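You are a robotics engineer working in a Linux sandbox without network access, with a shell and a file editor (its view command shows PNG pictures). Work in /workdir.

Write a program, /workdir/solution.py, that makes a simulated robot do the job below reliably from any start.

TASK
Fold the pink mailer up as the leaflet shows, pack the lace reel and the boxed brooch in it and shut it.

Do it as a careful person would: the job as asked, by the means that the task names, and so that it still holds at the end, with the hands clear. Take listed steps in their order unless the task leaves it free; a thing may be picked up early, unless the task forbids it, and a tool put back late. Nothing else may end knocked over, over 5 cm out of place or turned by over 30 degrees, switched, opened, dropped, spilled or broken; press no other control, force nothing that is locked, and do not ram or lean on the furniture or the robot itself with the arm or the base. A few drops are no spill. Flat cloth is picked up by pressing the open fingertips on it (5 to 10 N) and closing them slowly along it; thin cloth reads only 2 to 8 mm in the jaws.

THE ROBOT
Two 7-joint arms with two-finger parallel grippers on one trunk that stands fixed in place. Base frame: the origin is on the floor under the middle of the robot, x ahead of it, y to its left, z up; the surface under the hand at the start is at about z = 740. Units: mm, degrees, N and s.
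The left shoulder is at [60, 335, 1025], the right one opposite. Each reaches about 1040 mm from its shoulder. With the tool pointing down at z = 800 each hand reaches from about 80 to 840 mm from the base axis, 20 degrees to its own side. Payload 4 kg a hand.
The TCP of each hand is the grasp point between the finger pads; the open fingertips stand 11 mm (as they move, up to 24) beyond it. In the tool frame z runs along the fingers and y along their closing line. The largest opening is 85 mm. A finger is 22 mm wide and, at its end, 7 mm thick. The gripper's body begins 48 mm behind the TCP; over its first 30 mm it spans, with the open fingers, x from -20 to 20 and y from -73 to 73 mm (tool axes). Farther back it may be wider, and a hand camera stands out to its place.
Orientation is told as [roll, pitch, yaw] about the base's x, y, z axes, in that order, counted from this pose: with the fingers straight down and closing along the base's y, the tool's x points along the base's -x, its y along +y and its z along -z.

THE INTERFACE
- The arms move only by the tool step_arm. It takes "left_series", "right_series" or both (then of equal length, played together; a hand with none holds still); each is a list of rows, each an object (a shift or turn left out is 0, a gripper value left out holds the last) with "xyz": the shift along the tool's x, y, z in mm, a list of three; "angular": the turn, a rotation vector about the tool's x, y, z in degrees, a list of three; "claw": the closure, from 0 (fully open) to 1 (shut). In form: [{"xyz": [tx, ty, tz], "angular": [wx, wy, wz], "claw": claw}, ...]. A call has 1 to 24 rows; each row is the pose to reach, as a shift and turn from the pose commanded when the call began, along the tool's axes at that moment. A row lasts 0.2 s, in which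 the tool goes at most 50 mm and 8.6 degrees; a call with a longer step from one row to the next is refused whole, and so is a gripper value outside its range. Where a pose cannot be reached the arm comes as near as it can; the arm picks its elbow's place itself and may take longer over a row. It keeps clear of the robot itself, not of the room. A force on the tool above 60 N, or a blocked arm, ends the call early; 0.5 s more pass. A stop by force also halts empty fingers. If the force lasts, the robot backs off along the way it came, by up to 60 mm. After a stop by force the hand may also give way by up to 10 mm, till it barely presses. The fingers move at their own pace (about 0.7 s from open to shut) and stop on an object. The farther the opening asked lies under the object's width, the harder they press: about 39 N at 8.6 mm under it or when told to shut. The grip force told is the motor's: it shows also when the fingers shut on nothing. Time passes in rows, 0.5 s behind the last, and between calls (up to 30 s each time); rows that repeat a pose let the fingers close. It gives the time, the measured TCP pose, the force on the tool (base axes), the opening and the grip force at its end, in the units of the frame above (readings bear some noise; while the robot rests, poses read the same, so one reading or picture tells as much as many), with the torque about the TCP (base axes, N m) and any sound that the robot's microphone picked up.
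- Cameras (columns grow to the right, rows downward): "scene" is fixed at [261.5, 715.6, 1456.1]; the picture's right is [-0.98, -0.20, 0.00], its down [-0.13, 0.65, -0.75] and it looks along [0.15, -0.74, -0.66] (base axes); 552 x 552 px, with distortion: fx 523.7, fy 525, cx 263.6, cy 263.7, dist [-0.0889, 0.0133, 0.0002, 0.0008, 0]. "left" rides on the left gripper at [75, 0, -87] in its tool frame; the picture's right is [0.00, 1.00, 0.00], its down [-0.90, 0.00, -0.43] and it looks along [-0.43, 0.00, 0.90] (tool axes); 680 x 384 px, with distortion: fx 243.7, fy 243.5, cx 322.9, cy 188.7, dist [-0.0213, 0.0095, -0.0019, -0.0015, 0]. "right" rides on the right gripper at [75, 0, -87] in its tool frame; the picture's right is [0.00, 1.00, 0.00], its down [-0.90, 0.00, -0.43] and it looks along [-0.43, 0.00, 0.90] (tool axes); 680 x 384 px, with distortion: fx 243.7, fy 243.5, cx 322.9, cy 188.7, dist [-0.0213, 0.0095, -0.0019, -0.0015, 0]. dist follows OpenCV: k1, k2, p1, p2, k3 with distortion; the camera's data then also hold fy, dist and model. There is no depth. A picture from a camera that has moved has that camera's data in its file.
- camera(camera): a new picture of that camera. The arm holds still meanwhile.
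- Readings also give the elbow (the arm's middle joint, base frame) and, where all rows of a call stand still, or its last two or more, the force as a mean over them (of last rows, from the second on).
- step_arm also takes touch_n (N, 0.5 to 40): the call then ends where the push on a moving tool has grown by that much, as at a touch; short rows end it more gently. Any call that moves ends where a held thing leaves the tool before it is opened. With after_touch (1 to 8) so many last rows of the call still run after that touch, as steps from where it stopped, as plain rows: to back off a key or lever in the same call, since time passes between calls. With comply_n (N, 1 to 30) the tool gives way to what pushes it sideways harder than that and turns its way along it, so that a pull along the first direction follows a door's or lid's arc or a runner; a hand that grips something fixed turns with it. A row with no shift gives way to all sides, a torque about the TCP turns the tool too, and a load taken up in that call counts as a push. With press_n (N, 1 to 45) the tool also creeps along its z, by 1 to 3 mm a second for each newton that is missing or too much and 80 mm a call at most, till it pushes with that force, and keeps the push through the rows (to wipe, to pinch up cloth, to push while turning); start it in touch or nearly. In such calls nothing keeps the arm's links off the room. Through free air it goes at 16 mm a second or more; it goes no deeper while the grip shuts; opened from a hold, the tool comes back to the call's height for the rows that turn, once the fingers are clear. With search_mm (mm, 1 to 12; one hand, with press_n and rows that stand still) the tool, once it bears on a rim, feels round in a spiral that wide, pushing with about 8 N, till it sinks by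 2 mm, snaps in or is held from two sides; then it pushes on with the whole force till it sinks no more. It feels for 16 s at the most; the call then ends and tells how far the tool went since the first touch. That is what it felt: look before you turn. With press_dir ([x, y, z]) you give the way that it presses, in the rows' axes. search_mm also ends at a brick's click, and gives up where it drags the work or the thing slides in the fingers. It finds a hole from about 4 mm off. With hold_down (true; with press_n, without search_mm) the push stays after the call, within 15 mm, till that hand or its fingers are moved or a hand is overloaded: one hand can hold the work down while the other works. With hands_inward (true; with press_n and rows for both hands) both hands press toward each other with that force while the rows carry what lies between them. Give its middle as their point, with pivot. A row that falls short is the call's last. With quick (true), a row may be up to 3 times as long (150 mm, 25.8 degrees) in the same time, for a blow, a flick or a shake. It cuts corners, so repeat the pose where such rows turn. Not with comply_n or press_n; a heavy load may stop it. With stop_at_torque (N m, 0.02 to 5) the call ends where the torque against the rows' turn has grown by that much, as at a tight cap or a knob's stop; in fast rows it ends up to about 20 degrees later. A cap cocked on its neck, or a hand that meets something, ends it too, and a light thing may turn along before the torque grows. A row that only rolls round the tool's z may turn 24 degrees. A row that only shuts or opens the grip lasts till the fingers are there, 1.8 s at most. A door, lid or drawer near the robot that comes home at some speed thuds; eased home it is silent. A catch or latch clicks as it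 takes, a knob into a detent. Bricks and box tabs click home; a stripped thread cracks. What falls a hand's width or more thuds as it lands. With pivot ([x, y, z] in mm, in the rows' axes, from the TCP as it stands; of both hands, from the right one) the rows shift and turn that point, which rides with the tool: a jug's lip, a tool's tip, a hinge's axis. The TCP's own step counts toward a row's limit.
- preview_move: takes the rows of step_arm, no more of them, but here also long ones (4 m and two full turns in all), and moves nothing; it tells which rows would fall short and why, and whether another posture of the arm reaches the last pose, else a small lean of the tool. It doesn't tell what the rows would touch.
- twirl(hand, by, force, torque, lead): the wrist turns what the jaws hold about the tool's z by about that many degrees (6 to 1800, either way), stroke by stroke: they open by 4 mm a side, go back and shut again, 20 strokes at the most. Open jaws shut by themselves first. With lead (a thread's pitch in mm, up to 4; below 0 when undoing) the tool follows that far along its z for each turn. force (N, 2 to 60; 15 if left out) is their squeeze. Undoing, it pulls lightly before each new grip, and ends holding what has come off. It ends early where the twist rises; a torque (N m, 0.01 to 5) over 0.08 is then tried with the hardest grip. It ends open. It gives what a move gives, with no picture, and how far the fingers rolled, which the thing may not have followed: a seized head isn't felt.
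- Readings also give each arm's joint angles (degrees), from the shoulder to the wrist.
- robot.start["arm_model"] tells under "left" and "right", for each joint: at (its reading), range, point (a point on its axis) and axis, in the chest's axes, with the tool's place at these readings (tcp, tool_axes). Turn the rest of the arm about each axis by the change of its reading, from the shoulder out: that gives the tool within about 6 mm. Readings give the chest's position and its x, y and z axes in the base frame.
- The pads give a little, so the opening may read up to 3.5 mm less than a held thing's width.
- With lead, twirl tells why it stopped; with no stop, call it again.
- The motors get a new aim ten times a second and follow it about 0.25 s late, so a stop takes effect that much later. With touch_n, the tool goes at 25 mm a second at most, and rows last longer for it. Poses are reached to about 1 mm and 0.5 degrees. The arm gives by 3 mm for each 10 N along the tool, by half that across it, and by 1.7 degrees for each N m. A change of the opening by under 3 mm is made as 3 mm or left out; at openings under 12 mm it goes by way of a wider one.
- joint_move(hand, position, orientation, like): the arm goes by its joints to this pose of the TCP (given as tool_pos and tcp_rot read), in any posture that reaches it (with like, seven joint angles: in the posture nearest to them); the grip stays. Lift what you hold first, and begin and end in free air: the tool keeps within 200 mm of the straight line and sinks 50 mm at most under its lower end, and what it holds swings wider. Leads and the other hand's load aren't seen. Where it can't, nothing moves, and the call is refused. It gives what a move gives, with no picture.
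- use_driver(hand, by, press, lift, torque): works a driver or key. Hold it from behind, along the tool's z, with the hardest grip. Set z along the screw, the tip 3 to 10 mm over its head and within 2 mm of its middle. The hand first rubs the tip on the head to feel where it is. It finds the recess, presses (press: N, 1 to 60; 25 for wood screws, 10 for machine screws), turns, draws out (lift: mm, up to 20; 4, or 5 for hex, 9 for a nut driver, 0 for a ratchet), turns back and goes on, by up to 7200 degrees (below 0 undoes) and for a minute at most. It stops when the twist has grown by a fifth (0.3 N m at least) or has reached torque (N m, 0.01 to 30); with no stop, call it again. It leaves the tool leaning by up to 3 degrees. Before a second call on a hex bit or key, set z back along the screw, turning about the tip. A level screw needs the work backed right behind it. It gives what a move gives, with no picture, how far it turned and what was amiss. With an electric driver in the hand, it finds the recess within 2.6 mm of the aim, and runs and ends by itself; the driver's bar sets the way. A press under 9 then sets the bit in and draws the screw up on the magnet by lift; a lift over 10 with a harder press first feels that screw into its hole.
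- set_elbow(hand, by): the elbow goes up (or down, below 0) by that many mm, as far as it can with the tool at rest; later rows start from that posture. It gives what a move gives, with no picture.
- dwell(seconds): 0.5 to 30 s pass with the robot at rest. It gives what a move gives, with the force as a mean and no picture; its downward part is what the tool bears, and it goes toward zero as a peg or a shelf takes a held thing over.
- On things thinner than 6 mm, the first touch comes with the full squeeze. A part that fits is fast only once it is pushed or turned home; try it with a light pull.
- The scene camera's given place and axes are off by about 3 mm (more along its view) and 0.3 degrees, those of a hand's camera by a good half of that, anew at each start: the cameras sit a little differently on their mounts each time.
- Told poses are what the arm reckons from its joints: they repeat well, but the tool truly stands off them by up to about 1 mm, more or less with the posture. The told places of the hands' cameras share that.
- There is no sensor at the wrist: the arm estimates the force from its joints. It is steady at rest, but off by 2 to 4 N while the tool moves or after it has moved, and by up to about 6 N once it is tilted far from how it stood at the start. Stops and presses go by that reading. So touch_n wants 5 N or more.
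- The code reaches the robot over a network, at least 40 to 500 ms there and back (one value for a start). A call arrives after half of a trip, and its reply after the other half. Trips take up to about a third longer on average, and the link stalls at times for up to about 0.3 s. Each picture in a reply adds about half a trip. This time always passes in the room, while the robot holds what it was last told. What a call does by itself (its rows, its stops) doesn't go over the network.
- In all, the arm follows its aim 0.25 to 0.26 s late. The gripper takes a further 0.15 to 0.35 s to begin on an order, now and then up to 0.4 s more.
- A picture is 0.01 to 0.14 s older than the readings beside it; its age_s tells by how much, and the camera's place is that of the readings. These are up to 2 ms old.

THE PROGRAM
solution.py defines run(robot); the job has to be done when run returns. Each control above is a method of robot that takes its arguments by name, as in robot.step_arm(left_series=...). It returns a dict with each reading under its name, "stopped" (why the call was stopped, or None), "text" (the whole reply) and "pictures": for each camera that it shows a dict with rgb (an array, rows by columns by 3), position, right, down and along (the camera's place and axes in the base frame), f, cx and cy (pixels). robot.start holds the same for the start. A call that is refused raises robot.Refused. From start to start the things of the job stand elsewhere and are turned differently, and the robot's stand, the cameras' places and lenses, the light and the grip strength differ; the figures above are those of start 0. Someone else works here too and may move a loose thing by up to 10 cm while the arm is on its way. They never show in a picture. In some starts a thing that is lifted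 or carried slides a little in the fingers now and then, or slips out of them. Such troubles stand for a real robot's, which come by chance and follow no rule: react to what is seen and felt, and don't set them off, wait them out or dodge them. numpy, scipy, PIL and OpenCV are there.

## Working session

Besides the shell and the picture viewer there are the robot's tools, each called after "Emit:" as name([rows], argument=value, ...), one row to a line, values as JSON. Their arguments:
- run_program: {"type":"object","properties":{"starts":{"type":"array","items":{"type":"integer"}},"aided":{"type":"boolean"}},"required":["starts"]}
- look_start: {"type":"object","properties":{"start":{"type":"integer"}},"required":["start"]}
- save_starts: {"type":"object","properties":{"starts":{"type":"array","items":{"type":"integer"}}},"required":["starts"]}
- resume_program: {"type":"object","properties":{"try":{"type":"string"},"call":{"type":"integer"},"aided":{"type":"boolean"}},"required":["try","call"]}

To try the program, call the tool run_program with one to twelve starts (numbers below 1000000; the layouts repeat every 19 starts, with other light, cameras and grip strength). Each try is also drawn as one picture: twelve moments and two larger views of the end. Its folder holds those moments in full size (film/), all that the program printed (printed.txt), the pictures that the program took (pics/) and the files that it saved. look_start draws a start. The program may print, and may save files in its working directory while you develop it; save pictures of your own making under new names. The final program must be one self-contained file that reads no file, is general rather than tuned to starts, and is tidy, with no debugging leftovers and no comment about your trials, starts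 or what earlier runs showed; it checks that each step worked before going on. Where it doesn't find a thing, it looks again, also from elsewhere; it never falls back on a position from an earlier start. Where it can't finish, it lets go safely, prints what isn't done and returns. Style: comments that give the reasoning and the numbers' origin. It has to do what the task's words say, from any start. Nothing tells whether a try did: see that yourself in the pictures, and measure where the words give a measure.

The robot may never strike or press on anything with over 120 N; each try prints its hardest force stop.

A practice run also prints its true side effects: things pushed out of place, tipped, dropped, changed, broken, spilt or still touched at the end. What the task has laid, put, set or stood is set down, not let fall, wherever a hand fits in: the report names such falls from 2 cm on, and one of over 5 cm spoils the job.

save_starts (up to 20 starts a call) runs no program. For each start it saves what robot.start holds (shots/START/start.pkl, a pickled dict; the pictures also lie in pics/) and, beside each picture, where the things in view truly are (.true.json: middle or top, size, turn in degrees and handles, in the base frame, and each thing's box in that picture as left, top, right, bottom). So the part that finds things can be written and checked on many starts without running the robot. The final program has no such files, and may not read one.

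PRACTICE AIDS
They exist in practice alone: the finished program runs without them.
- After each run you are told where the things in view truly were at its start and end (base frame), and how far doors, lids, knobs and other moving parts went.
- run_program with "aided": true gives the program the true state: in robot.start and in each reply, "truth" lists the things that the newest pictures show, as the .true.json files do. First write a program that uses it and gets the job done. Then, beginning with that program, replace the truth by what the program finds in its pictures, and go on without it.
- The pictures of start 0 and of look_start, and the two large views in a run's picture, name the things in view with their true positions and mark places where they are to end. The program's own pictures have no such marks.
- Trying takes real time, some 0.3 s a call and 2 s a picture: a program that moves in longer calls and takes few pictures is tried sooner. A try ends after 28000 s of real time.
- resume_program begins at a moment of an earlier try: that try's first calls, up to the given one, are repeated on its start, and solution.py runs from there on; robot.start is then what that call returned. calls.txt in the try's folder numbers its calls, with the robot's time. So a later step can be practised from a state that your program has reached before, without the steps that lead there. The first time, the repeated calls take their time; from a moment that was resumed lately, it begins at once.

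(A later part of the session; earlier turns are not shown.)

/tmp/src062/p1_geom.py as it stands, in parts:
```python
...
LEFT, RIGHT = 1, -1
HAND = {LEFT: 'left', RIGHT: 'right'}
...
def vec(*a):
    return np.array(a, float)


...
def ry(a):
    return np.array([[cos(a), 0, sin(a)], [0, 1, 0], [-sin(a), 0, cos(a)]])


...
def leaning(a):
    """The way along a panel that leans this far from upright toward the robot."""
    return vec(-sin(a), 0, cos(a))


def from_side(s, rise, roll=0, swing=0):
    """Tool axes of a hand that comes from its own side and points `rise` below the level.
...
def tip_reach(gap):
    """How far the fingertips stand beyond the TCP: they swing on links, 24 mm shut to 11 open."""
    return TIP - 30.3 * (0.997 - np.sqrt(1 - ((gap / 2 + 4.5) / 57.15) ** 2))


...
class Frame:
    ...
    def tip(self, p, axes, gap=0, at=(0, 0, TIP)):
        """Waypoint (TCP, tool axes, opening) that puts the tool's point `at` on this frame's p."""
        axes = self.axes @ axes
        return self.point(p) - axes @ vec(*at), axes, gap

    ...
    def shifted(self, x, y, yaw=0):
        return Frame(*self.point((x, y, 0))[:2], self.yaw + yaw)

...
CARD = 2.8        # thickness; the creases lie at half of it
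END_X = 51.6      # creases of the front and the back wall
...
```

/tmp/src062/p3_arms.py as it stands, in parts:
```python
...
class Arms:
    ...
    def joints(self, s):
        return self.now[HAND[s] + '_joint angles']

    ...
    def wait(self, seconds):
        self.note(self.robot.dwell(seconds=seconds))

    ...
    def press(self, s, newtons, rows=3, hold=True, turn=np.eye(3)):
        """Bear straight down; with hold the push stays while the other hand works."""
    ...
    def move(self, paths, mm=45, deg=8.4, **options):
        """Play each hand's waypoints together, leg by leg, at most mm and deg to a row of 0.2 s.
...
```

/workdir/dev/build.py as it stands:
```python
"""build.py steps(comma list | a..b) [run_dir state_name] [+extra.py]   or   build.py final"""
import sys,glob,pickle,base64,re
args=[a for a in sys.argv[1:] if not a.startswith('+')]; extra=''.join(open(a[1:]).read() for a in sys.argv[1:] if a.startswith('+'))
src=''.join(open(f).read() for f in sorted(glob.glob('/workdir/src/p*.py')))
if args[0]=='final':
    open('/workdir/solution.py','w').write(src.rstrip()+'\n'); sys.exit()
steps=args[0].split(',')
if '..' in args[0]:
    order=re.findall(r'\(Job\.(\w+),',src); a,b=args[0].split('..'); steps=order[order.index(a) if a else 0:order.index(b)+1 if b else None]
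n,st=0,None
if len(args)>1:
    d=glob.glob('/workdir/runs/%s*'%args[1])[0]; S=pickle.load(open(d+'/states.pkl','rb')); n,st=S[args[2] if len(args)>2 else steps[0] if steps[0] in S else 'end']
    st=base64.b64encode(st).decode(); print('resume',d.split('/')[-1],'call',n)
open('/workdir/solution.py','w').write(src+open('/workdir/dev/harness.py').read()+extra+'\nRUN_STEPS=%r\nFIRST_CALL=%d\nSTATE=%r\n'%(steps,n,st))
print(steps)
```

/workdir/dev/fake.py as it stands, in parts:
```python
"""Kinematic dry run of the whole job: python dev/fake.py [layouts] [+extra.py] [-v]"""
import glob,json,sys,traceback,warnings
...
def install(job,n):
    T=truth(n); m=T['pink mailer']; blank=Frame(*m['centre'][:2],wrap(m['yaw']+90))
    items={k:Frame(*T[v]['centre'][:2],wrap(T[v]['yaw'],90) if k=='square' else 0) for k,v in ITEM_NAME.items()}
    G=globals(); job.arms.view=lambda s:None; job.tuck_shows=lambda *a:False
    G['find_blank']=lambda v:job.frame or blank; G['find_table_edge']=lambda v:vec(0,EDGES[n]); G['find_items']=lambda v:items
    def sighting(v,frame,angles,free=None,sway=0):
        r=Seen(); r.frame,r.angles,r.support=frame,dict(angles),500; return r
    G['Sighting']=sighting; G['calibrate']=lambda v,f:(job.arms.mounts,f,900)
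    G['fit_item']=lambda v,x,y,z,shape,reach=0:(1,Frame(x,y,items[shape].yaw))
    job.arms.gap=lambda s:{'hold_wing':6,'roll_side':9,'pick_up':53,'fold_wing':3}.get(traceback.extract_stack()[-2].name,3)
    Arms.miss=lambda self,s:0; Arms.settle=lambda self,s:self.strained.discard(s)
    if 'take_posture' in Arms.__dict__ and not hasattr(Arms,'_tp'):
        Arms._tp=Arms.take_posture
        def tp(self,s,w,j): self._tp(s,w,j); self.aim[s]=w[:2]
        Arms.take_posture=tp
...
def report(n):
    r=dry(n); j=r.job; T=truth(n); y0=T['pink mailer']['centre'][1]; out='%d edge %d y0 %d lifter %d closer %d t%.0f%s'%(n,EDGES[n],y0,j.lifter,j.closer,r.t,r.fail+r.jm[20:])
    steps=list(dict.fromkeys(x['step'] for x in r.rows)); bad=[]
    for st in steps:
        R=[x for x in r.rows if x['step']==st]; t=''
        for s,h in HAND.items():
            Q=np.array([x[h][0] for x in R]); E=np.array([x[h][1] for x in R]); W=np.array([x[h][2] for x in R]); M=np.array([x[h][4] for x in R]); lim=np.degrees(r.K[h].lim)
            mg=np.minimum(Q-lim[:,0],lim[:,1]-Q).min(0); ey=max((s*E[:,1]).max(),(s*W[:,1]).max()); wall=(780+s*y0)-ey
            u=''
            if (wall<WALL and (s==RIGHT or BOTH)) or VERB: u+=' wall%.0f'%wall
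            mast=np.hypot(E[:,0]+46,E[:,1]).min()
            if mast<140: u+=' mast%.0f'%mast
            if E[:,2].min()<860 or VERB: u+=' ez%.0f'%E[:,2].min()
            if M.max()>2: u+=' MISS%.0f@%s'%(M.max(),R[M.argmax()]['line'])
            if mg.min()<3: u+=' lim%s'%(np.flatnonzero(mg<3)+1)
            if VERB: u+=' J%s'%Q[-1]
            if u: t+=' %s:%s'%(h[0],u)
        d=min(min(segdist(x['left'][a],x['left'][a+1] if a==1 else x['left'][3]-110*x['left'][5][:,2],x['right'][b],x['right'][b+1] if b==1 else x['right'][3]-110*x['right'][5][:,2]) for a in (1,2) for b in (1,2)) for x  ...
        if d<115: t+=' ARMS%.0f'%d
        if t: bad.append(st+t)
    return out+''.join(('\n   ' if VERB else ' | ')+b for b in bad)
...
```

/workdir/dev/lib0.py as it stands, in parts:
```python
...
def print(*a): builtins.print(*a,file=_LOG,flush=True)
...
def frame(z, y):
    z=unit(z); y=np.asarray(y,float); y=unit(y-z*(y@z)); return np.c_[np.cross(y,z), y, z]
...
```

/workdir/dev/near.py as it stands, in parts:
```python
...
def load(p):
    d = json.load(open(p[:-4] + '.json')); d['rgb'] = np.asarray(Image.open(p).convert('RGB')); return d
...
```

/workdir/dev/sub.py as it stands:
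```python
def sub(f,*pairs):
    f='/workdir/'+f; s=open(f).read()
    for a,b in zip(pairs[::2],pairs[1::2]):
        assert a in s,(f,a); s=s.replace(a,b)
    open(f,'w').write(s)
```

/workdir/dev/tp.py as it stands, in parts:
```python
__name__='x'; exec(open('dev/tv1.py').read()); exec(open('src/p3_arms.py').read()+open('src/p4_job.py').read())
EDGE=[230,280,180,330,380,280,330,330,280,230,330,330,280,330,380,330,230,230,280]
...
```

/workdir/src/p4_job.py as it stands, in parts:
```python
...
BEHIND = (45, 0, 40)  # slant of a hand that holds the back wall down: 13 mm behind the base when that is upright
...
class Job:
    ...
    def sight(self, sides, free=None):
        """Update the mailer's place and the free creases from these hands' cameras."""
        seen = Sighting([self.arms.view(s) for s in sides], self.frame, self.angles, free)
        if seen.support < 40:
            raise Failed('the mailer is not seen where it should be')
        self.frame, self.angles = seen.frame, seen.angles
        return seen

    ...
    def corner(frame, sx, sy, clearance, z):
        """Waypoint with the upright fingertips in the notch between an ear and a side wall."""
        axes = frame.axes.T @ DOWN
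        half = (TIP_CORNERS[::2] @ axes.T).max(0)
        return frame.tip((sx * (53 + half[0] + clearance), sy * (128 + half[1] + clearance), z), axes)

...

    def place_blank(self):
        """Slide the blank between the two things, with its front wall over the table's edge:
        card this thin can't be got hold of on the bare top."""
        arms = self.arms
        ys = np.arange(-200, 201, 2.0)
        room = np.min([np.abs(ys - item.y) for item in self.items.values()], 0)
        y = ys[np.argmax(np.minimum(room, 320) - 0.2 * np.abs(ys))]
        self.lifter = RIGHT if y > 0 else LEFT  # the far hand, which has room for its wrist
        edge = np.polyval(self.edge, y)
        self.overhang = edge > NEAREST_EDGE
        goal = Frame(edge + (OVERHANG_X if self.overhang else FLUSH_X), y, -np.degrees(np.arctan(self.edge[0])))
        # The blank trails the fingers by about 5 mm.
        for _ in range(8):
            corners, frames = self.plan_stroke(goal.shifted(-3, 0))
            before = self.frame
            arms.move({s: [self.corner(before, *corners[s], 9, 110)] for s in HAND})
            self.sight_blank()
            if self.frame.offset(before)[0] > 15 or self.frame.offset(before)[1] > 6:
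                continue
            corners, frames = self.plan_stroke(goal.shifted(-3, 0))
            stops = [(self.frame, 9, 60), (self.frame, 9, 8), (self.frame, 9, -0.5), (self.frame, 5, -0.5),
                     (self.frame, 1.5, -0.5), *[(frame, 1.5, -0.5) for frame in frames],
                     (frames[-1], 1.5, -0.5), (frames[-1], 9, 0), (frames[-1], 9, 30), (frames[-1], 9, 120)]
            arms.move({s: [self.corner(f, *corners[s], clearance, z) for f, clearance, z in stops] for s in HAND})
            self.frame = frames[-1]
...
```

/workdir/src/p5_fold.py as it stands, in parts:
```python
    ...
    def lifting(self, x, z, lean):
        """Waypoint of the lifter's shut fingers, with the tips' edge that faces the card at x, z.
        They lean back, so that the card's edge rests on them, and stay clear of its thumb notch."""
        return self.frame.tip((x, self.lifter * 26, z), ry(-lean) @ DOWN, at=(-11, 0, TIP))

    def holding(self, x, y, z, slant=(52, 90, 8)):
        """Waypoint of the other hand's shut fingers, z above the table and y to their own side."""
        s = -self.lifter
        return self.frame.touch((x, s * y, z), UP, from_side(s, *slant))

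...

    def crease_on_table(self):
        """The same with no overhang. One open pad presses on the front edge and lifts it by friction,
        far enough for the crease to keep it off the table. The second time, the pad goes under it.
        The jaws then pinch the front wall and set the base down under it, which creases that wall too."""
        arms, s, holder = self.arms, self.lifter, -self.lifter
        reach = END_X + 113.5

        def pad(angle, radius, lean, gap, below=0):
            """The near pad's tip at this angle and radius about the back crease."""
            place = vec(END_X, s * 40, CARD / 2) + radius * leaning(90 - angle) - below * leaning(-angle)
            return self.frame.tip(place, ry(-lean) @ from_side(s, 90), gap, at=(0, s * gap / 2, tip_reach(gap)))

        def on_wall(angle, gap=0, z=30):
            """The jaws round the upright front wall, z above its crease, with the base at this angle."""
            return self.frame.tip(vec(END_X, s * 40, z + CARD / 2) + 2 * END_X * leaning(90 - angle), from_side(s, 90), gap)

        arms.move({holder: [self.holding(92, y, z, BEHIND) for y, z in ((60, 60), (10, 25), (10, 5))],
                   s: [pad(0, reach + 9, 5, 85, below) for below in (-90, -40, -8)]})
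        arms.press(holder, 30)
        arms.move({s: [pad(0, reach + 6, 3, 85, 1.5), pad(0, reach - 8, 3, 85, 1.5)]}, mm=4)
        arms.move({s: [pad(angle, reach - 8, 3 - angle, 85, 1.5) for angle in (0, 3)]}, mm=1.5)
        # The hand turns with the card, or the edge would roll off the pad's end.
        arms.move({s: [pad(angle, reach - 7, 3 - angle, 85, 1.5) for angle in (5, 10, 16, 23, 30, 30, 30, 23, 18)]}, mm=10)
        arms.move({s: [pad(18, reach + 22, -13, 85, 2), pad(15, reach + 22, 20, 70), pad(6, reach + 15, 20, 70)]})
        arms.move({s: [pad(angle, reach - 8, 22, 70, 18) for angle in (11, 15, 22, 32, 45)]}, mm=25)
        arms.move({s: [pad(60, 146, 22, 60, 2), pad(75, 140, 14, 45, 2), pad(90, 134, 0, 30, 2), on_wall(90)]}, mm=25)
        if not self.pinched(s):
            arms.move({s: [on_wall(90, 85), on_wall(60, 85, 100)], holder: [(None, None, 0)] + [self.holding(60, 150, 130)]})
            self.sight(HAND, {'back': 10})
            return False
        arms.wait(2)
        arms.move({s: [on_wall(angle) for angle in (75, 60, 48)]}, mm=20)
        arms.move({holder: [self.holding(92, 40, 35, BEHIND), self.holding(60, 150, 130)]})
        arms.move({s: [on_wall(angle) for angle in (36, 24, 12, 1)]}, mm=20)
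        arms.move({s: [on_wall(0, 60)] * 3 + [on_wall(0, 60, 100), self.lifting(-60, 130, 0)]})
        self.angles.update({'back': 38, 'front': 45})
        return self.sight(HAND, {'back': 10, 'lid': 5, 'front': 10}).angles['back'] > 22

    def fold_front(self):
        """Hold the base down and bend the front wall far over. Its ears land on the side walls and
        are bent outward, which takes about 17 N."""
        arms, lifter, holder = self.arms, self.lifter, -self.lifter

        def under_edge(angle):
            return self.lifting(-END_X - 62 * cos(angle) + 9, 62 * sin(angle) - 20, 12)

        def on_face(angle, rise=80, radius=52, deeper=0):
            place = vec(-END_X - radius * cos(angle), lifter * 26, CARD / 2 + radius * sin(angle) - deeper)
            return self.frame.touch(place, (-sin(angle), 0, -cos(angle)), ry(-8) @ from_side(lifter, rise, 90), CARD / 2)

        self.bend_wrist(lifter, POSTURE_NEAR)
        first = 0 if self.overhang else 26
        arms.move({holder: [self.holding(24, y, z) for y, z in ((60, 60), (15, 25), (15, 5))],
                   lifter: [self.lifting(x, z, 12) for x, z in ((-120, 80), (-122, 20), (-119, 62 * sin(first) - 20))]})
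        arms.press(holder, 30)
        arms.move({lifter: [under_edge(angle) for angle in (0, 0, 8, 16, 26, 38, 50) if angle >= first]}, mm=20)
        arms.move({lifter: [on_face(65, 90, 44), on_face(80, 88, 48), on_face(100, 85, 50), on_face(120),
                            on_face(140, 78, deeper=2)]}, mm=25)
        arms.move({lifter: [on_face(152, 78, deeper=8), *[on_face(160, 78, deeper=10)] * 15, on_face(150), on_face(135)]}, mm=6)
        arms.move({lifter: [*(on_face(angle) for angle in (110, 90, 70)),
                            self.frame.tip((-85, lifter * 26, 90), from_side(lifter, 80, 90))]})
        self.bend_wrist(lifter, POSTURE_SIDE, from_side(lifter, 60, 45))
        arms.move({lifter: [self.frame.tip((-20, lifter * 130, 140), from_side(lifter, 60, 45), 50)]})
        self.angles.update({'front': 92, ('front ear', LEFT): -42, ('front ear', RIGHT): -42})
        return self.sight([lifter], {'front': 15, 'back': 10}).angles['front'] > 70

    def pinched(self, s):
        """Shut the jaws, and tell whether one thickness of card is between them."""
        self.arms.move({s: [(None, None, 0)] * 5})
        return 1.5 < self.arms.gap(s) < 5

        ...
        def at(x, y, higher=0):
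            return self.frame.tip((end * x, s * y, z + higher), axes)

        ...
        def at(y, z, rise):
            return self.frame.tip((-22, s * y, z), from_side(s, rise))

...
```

```bash
cd /workdir && cat > /tmp/e.py <<'EOF'
s = open('src/p5_fold.py').read()
a, b = s.index('    def crease_on_table('), s.index('    def fold_front(')
s = s[:a] + '''    def crease_on_table(self):
        """The same with no overhang. One open pad pushes on the front edge with about 9 N and lifts it
        by friction. It may slip, but each lift leaves the edge a little higher, until the pad goes
        under it. The jaws then pinch the front wall and set the base down, which creases that wall too."""
        arms, s, holder = self.arms, self.lifter, -self.lifter
        reach = END_X + 113.5

        def pad(angle, radius, lean, gap=85):
            """The near pad's tip at this angle and radius about the back crease's foot."""
            place = vec(END_X, s * 40, -0.3) + radius * leaning(90 - angle)
            return self.frame.tip(place, ry(-lean) @ from_side(s, 90), gap, at=(0, s * gap / 2, tip_reach(gap)))

        def on_wall(angle, gap=0, z=30):
            """The jaws round the upright front wall, z above its crease, with the base at this angle."""
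            return self.frame.tip(vec(END_X, s * 40, z + CARD / 2) + 2 * END_X * leaning(90 - angle), from_side(s, 90), gap)

        retreat = [self.holding(92, 10, 12, BEHIND), self.holding(92, 40, 35, BEHIND), self.holding(60, 150, 130)]
        arms.move({holder: [self.holding(92, y, z, BEHIND) for y, z in ((60, 60), (10, 25), (10, 5))],
                   s: [pad(angle, radius, 3) for angle, radius in ((28, 200), (12, 180), (3, reach + 9))]})
        arms.press(holder, 30)
        # The lean keeps the far pad off the base; the hand turns with the card, or the edge would roll off.
        for peak, lean, push in ((14, 3, 8), (22, 7, 9), (34, 11, 9)):
            arms.move({s: [pad(3, reach + 9, lean), pad(0, reach + 5, lean), pad(0, reach - push, lean)]}, mm=5)
            arms.move({s: [pad(angle, reach - push, lean - angle) for angle in (2, *range(6, peak, 4), peak, peak, peak)]}, mm=4)
            arms.move({s: [pad(0.45 * peak, reach - push / 2, lean - 0.45 * peak), pad(0.3 * peak, reach + 9, lean)]}, mm=6)
        arms.move({s: [pad(3, reach + 12, 22), pad(1, reach + 5, 22), pad(1, 153, 22)]}, mm=10)
        arms.move({s: [pad(*stop) for stop in ((6, 150, 22), (14, 148, 22), (28, 145, 22), (42, 143, 22, 70),
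                                               (60, 144, 22, 60), (75, 140, 14, 45), (89, 134, 0, 30))] + [on_wall(90)]}, mm=20)
        if not self.pinched(s):
            arms.move({s: [on_wall(90, 85), on_wall(60, 85, 100)], holder: retreat})
            self.sight(HAND, {'back': 10})
            return False
        arms.wait(2)
        arms.move({s: [on_wall(angle) for angle in (75, 60, 48)]}, mm=20)
        arms.move({holder: retreat})
        arms.move({s: [on_wall(angle) for angle in (36, 24, 12, 1)]}, mm=20)
        arms.move({s: [on_wall(0, 60)] * 3 + [on_wall(0, 60, 100), self.lifting(-60, 130, 0)]})
        self.angles.update({'back': 38, 'front': 45})
        return self.sight(HAND, {'back': 10, 'lid': 5, 'front': 10}).angles['back'] > 22

''' + s[b:]
open('src/p5_fold.py', 'w').write(s)
EOF
python /tmp/e.py; python dev/build.py crease_back..move_in 066_start21
```

```text
resume 066_start21 call 21
['crease_back', 'fold_front', 'hold_back_wall', 'move_in']
```

Emit:
resume_program(try="066_start21", call=21, aided=true)

```text
start 21: the program ran to its end; ended at 179 s after 45 calls; force stops 0; side effects: mailer back is still touched; mailer left back ear is still touched; picture: runs/068_start21/film.png
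truly, at the start (base frame, mm): pink mailer middle [392.0, 73.0, 741.0], turned -138.0 degrees; lace reel middle [313.0, 259.0, 749.0], turned 170.0 degrees; pink mailer inside top [395.0, 70.0, 743.0], turned -138.0 degrees; boxed brooch middle [352.0, -366.0, 749.0], turned -66.0 degrees; pink mailer left inner wall middle [528.0, 197.0, 741.0], turned to -0.0 degrees (shut 90.0, open 0.0); pink mailer tuck flap middle [556.0, -106.0, 741.0], turned to -0.0 degrees (shut 90.0, open 0.0); pink mailer left wall top middle [503.0, 174.0, 741.0], turned to -0.0 degrees (shut 90.0, open 0.0); pink mailer right lid wing middle [433.0, -113.0, 741.0], turned to 0.0 degrees (shut 90.0, open 0.0); pink mailer left outer wall middle [477.0, 150.0, 741.0], turned to -0.0 degrees (shut 90.0, open 0.0); pink mailer left front ear middle [413.0, 202.0, 741.0], turned to -0.0 degrees (shut 90.0, open 0.0); pink mailer lid middle [503.0, -49.0, 741.0], turned to -0.0 degrees (shut 90.0, open 0.0); pink mailer left back ear middle [523.0, 82.0, 741.0], turned to 0.0 degrees (shut 90.0, open 0.0); pink mailer right back ear middle [372.0, -57.0, 741.0], turned to 0.0 degrees (shut 90.0, open 0.0); pink mailer front wall middle [337.0, 133.0, 741.0], turned to 0.0 degrees (shut 90.0, open 0.0); pink mailer back wall middle [449.0, 11.0, 741.0], turned to -0.0 degrees (shut 90.0, open 0.0); mailer leaflet middle [737.0, -5.0, 873.0], turned -94.0 degrees
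truly, at the end (base frame, mm): pink mailer middle [427.0, -50.0, 742.0], turned -91.0 degrees; lace reel middle [313.0, 259.0, 749.0], turned 170.0 degrees; pink mailer inside top [431.0, -50.0, 743.0], turned -91.0 degrees; boxed brooch middle [352.0, -366.0, 749.0], turned -66.0 degrees; pink mailer left back ear middle [480.0, 52.0, 771.0], turned to 0.2 degrees (shut 90.0, open 0.0); pink mailer left outer wall middle [428.0, 65.0, 742.0], turned to 0.2 degrees (shut 90.0, open 0.0); pink mailer left wall top middle [428.0, 100.0, 742.0], turned to 0.1 degrees (shut 90.0, open 0.0); pink mailer left lid wing middle [480.0, 45.0, 854.0], turned to 0.3 degrees (shut 90.0, open 0.0); pink mailer back wall middle [479.0, -50.0, 773.0], turned to 89.6 degrees (shut 90.0, open 0.0); pink mailer left inner wall middle [429.0, 134.0, 742.0], turned to 0.0 degrees (shut 90.0, open 0.0); pink mailer left front ear middle [362.0, 48.0, 771.0], turned to -39.8 degrees (shut 90.0, open 0.0); pink mailer lid middle [479.0, -50.0, 854.0], turned to 0.5 degrees (shut 90.0, open 0.0); pink mailer right inner wall middle [425.0, -233.0, 742.0], turned to 0.0 degrees (shut 90.0, open 0.0); pink mailer front wall middle [375.0, -49.0, 773.0], turned to 89.0 degrees (shut 90.0, open 0.0); pink mailer right wall top middle [426.0, -199.0, 742.0], turned to 0.0 degrees (shut 90.0, open 0.0); pink mailer right lid wing middle [478.0, -145.0, 854.0], turned to 0.3 degrees (shut 90.0, open 0.0)
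truly, parts that move: pink mailer left inner wall turns from 90 (shut) to 0 (open) degrees: -0 at the start, -0 to -0 on the way, 0 at the end; pink mailer tuck flap turns from 90 (shut) to 0 (open) degrees: -0 at the start, -0 to -0 on the way, -0 at the end; pink mailer left wall top turns from 90 (shut) to 0 (open) degrees: -0 at the start, -0 to 0.1 on the way, 0.1 at the end; pink mailer right lid wing turns from 90 (shut) to 0 (open) degrees: 0 at the start, 0 to 0.3 on the way, 0.3 at the end; pink mailer left outer wall turns from 90 (shut) to 0 (open) degrees: -0 at the start, -0 to 1.5 on the way, 0.2 at the end; pink mailer left front ear turns from 90 (shut) to 0 (open) degrees: -0 at the start, -39.8 to -0 on the way, -39.8 at the end; pink mailer lid turns from 90 (shut) to 0 (open) degrees: -0 at the start, -0 to 0.5 on the way, 0.5 at the end; pink mailer left back ear turns from 90 (shut) to 0 (open) degrees: 0 at the start, -0.6 to 5.6 on the way, 0.2 at the end
```

```bash
cd /workdir && dev/L 068
```

```text
/workdir/runs/068_start21
22 t56 bend_wrist:818 l F0,1,-2 e1 g0 [318 -53 -2 t0]   
23 t68 take_posture:615 l F2,1,1 e0 g0 J[  8  11 -40 102   7  70 133] r F1,3,-1 e1 g0    
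24 t72 crease_on_ta:870 l F0,0,2 e1 g85 r F0,3,2 e1 g0    
25 t74 crease_on_ta:872 r F-4,-3,29 e3 g0 z26.7 G25    
26 t76 crease_on_ta:875 l F-11,2,3 e7 g86 [320 -52 -2 t0]   
27 t79 crease_on_ta:876 l F-8,4,0 e6 g86 [321 -52 -3 t11] bw=11 fw=7  
28 t82 crease_on_ta:877 l F2,1,0 e1 g85 [320 -52 -3 t0] bw=0 fw=1  
29 t84 crease_on_ta:875 l F-10,1,2 e6 g86 [320 -51 -3 t0]   
30 t88 crease_on_ta:876 l F-9,2,2 e6 g86 [324 -51 -3 t17] bw=17 fw=10  
31 t91 crease_on_ta:877 l F4,2,0 e1 g85 [321 -51 -3 t2] bw=2 fw=1  
32 t93 crease_on_ta:875 l F-8,1,5 e5 g86    
33 t99 crease_on_ta:876 l F-9,2,2 e6 g86 [328 -50 -3 t28] bw=28 fw=9 row=2  
34 t101 crease_on_ta:876 l F-9,2,3 e6 g86 [329 -50 -3 t31] bw=31  
35 t104 crease_on_ta:877 l F1,1,0 e1 g85 [323 -50 -3 t10] bw=10 fw=1 low=2  
36 t106 crease_on_ta:878 l F0,0,1 e1 g85    
37 t110 crease_on_ta:879 l F2,3,1 e1 g3 [371 -53 -4 t87] bw=87  
38 t112 crease_on_ta:881 l F2,3,1 e1 g3 [371 -53 -3 t87]   
39 t115 crease_on_ta:885 l F2,3,1 e1 g3 r F1,0,30 e9 g0    
40 t117 crease_on_ta:886 l F8,2,1 e3 g3 [338 -52 -3 t49] bw=49 fw=39  
41 t120 crease_on_ta:887 r F1,4,-2 e6 g0 [335 -52 -2 t49]   
42 t122 crease_on_ta:888 l F0,1,4 e1 g3 [318 -51 -2 t1] bw=41 fw=88  
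43 t127 crease_on_ta:889 l F0,2,-1 e1 g0 [341 -51 -2 t0] fw=43  
   sight [0.3 1.2 0.2] +- [0.2 0.2 0.1] n373 bw 40(41) l 2(0) fw 44(43)
46 t130 fold_front:907 l F1,1,1 e1 g0 r F-1,4,2 e1 g0    
47 t132 fold_front:909 r F-2,-1,28 e5 g0 z23.4 G28    
48 t134 fold_front:910 l F-1,0,0 e1 g0  fw=55  
49 t136 fold_front:911 l F-7,0,5 e3 g0  fw=137 lfe=-4 rfe=-4  
50 t141 fold_front:913 l F2,1,0 e1 g0 [342 -51 -2 t0] fw=143 lfe=-40 rfe=-40  
51 t143 fold_front:913 l F0,0,0 e1 g0  fw=133  
52 t145 fold_front:914 l F1,1,1 e1 g0  fw=89  
53 t147 bend_wrist:818 l F0,1,-2 e1 g0 J[-25  14 -66 105   6  63 140]    
54 t157 take_posture:615 l F1,0,0 e1 g0 J[ 18   3   6 116 145 -60 -37] r F-1,0,30 e8 g0 [342 -50 -2 t0]   
55 t159 fold_front:917 l F0,0,1 e1 g50    
   sight [ 0.9  0.3 -0. ] +- [0.3 0.4 0.1] n166 fw 96(89) bw 39(41)
57 t163 hold_back_wa:945 l F0,0,-1 e1 g50 r F1,2,3 e3 g0 [342 -51 -2 t0]   
58 t164 hold_back_wa:948 r F0,1,19 e1 g0 z23.4 G27    
59 t166 hold_back_wa:949 l F0,1,-1 e1 g50    
60 t168 hold_back_wa:950 l F4,6,-2 e4 g51  bw=82 lbe=6  
61 t169 hold_back_wa:951 l F-5,2,16 e7 g3 [341 -51 -2 t0] bw=90 lbe=-1 row=0  
62 t171 hold_back_wa:952 l F-4,2,16 e7 g3    
63 t174 hold_back_wa:957 r F1,3,-1 e2 g0 [341 -50 -2 t0]   
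64 t177 move_in:967 l F-1,1,2 e1 g3 r F0,4,-1 e2 g0 [427 -49 0 t0]   
65 t178 move_in:969 l F-5,6,20 e1 g3 z29.2 G29 [427 -50 -1 t0]   
   sight [0.4 2.9 0.4] +- [0.4 0.5 0.1] n141 fw 92(89) l 1(0)
ALL DONE bw=90 fw=89 l=0 lbe=0 lfe=-40 liw=0 llw=0 low=0 lwt=0 rbe=0 rfe=-40 riw=0 rlw=0 row=0 rwt=0 tf=-0
```

```bash
cd /workdir && cat > /tmp/e.py <<'EOF'
exec(open('dev/sub.py').read())
sub('src/p5_fold.py',
"for peak, lean, push in ((14, 3, 8), (22, 7, 9), (34, 11, 9)):","for peak, lean, push in ((24, 3, 7), (30, 8, 7.5), (34, 13, 8)):",
"peak, peak, peak)]}, mm=4)","peak, peak, peak)]}, mm=3)",
"""        self.angles.update({'back': 38, 'front': 45})
""","""        self.frame = self.frame.shifted(20, 0)  # the wall springs back against the near pad
        self.angles.update({'back': 40, 'front': 44})
""")
sub('dev/fake.py',"G['fit_item']=","G['find_rose']=lambda v,i:vec(0,0); G['fit_item']=",
"job.arms.view=lambda s:None","job.arms.view=lambda s:1")
EOF
python /tmp/e.py; python dev/fake.py; python - <<'EOF'
import pickle, numpy as np
np.set_printoptions(suppress=True, precision=0, linewidth=200)
J=pickle.load(open('/workdir/runs/066_start7/joints.pkl','rb'))
for n,name,kw,o in J: print(n,name,o['left_tool_pos'],o['right_tool_pos'],o['left_elbow'],o['right_elbow'])
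EOF
```

```text
0 edge 230 y0 -24 lifter 1 closer 1 t339 crease_ba:l fold_fron:l! | pack_reel l: mast97
1 edge 280 y0 30 lifter 1 closer 1 t355 crease_ba:l fold_fron:l! hold_lid:l!
2 edge 180 y0 73 lifter 1 closer 1 t386 crease_ba:l fold_fron:l! | place_blank r: lim[4] | crease_back l: mast125 | second_roll l: mast132 | let_go_of_box l: mast138 | pack_reel l: mast111
3 edge 330 y0 31 lifter -1 closer 1 t354 crease_ba:r fold_fron:r! hold_lid:l!
4 edge 380 y0 -117 lifter 1 closer 1 t340 crease_ba:l fold_fron:l! | hold_lid r: lim[6] | fold_wing r: lim[6] | tuck_in l: lim[6] | shut_lid l: lim[6]
5 edge 280 y0 -24 lifter -1 closer 1 t340 crease_ba:r fold_fron:r! | pack_reel l: mast87 | tuck_in l: lim[6] | shut_lid l: lim[6]
6 edge 330 y0 -63 lifter 1 closer 1 t340 crease_ba:l fold_fron:l! | pack_reel l: mast112 | tuck_in l: lim[6] | shut_lid l: lim[6]
7 edge 330 y0 -148 lifter 1 closer 1 t350 crease_ba:l fold_fron:l! | second_roll l: mast124 | let_go_of_box l: mast133 | pack_reel l: mast112 | hold_lid r: lim[6] | fold_wing r: lim[6] | tuck_in l: lim[6] | shut_lid l: lim[6]
8 edge 280 y0 -64 lifter 1 closer 1 t341 crease_ba:l fold_fron:l! | second_roll l: mast118 | let_go_of_box l: mast126 | pack_reel l: mast106 | hold_lid r: lim[6] | fold_wing r: lim[6] | tuck_in l: lim[6] | shut_lid l: lim[6]
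9 edge 230 y0 -171 lifter 1 closer 1 t340 crease_ba:l fold_fron:l! | hold_back_wall r: lim[4] | second_roll l: mast117 | let_go_of_box l: mast125 | pack_reel l: mast117 | hold_lid r: lim[6] | fold_wing r: lim[6] | tuck_in l: lim[6] | shut_lid l: lim[6]
10 edge 330 y0 -13 lifter 1 closer 1 t354 crease_ba:l fold_fron:l! hold_lid:l!
11 edge 330 y0 93 lifter -1 closer 1 t354 crease_ba:r fold_fron:r! hold_lid:l! | second_roll r: mast135
12 edge 280 y0 -80 lifter 1 closer 1 t354 crease_ba:l fold_fron:l! hold_lid:l! | second_roll l: mast109 | let_go_of_box l: mast118 | hold_lid r: lim[6] | fold_wing r: lim[6]
13 edge 330 y0 12 lifter 1 closer 1 t354 crease_ba:l fold_fron:l! hold_lid:l! | second_roll l: mast138
14 edge 380 y0 -11 lifter -1 closer 1 t340 crease_ba:r fold_fron:r! | tuck_in l: lim[6] | shut_lid l: lim[6]
15 edge 330 y0 -109 lifter 1 closer 1 t340 crease_ba:l fold_fron:l! | second_roll l: mast118 | let_go_of_box l: mast128 | pack_reel l: mast110 | hold_lid r: lim[6] | fold_wing r: lim[6] | tuck_in l: lim[6] | shut_lid l: lim[6]
16 edge 230 y0 75 lifter -1 closer 1 t340 crease_ba:r fold_fron:r! | pack_reel l: mast82 lim[4] | tuck_in l: lim[6] | shut_lid l: lim[6]
17 edge 230 y0 -170 lifter 1 closer 1 t355 crease_ba:l fold_fron:l! hold_lid:l! | hold_back_wall r: lim[4] | second_roll l: mast110 | let_go_of_box l: mast119 | hold_lid r: lim[6] | fold_wing r: lim[6]
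18 edge 280 y0 60 lifter 1 closer 1 t354 crease_ba:l fold_fron:l! hold_lid:l!
1 step_arm [399.7, 88.0, 1030.0] [399.8, -405.2, 1029.8] [181.0, 297.0, 1427.1] [127.0, -279.8, 1437.0]
2 joint_move [399.9, 199.9, 1029.9] [399.9, -405.4, 1029.8] [192.9, 213.9, 1407.1] [128.0, -279.9, 1436.9]
3 joint_move [399.9, 199.9, 1029.9] [400.0, -199.8, 1030.3] [192.9, 213.9, 1407.1] [192.9, -216.0, 1406.8]
6 step_arm [622.7, 2.2, 874.3] [469.2, -295.8, 873.5] [327.9, 89.9, 1243.0] [242.9, -227.0, 1389.9]
9 step_arm [642.2, -58.7, 884.7] [334.0, -174.4, 883.6] [360.1, 81.2, 1184.0] [121.0, -204.9, 1421.9]
12 step_arm [492.7, -40.3, 878.9] [461.2, -162.0, 877.1] [207.2, 65.1, 1316.9] [260.0, -151.0, 1348.9]
```

View /workdir/runs/066_start7/film/11_45s.png

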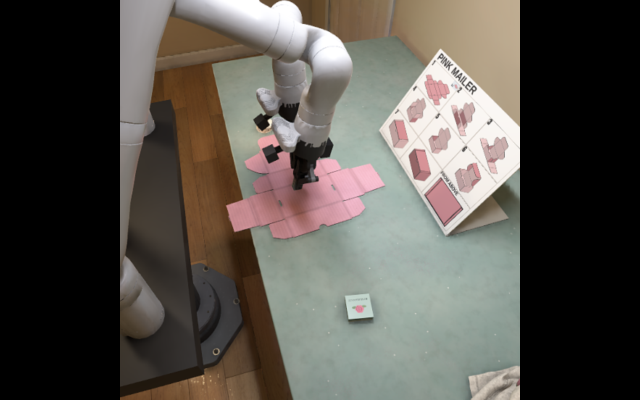

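```bash
cd /workdir && cat > /tmp/e.py <<'EOF'
exec(open('dev/sub.py').read())
sub('src/p4_job.py',
"""            arms.move({s: [self.corner(before, *corners[s], 9, 110)] for s in HAND})
""","""            self.move_apart({s: self.corner(before, *corners[s], 9, 110) for s in HAND})
""",
"""    def place_blank(self):""",
'''    def move_apart(self, goals):
        """Both hands to these waypoints, passing each other 220 mm apart: the wrists touch at 125."""
        def spread(at):
            more = max(220 - (at[LEFT][0][1] - at[RIGHT][0][1]), 0) / 2
            return {s: (at[s][0] + vec(0, s * more, 0), at[s][1], 0) for s in HAND}

        stops = spread(self.arms.aim), spread(goals), goals
        self.arms.move({s: [stop[s] for stop in stops] for s in HAND})

    def place_blank(self):''')
sub('dev/fake.py',"if d<115","if d<150")
EOF
python /tmp/e.py; python dev/fake.py | sed 's/ [lr]: lim\[6\]//g; s/ [lr]: mast1[0-9]*//g' | sed 's/| [a-z_]* |/|/g; s/| [a-z_]* |/|/g; s/| [a-z_]* |/|/g'
```

```text
0 edge 230 y0 -24 lifter 1 closer 1 t340 crease_ba:l fold_fron:l! | second_roll ARMS144 | pack_reel l: mast97
1 edge 280 y0 30 lifter 1 closer 1 t355 crease_ba:l fold_fron:l! hold_lid:l! | second_roll ARMS149
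2 edge 180 y0 73 lifter 1 closer 1 t386 crease_ba:l fold_fron:l! | place_blank r: lim[4] | pack_reel
3 edge 330 y0 31 lifter -1 closer 1 t354 crease_ba:r fold_fron:r! hold_lid:l! | second_roll ARMS150
4 edge 380 y0 -117 lifter 1 closer 1 t341 crease_ba:l fold_fron:l! | crease_back ARMS138 | second_roll ARMS142 | let_go_of_box ARMS142 | shut_lid
5 edge 280 y0 -24 lifter -1 closer 1 t341 crease_ba:r fold_fron:r! | second_roll ARMS146 | pack_reel l: mast87 | shut_lid
6 edge 330 y0 -63 lifter 1 closer 1 t340 crease_ba:l fold_fron:l! | shut_lid
7 edge 330 y0 -148 lifter 1 closer 1 t351 crease_ba:l fold_fron:l! | crease_back ARMS148 | second_roll ARMS146 | let_go_of_box ARMS146 | shut_lid
8 edge 280 y0 -64 lifter 1 closer 1 t342 crease_ba:l fold_fron:l! | shut_lid
9 edge 230 y0 -171 lifter 1 closer 1 t340 crease_ba:l fold_fron:l! | hold_back_wall r: lim[4] | shut_lid
10 edge 330 y0 -13 lifter 1 closer 1 t354 crease_ba:l fold_fron:l! hold_lid:l!
11 edge 330 y0 93 lifter -1 closer 1 t355 crease_ba:r fold_fron:r! hold_lid:l! | second_roll
12 edge 280 y0 -80 lifter 1 closer 1 t355 crease_ba:l fold_fron:l! hold_lid:l! | fold_wing
13 edge 330 y0 12 lifter 1 closer 1 t355 crease_ba:l fold_fron:l! hold_lid:l! | second_roll
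14 edge 380 y0 -11 lifter -1 closer 1 t341 crease_ba:r fold_fron:r! | second_roll ARMS137 | let_go_of_box ARMS148 | shut_lid
15 edge 330 y0 -109 lifter 1 closer 1 t340 crease_ba:l fold_fron:l! | shut_lid
16 edge 230 y0 75 lifter -1 closer 1 t340 crease_ba:r fold_fron:r! | second_roll ARMS149 | pack_reel l: mast82 lim[4] | shut_lid
17 edge 230 y0 -170 lifter 1 closer 1 t355 crease_ba:l fold_fron:l! hold_lid:l! | hold_back_wall r: lim[4] | fold_wing
18 edge 280 y0 60 lifter 1 closer 1 t355 crease_ba:l fold_fron:l! hold_lid:l! | second_roll ARMS144
```

```bash
cd /workdir; python dev/build.py .. >/dev/null
```

```text
(no output)
```

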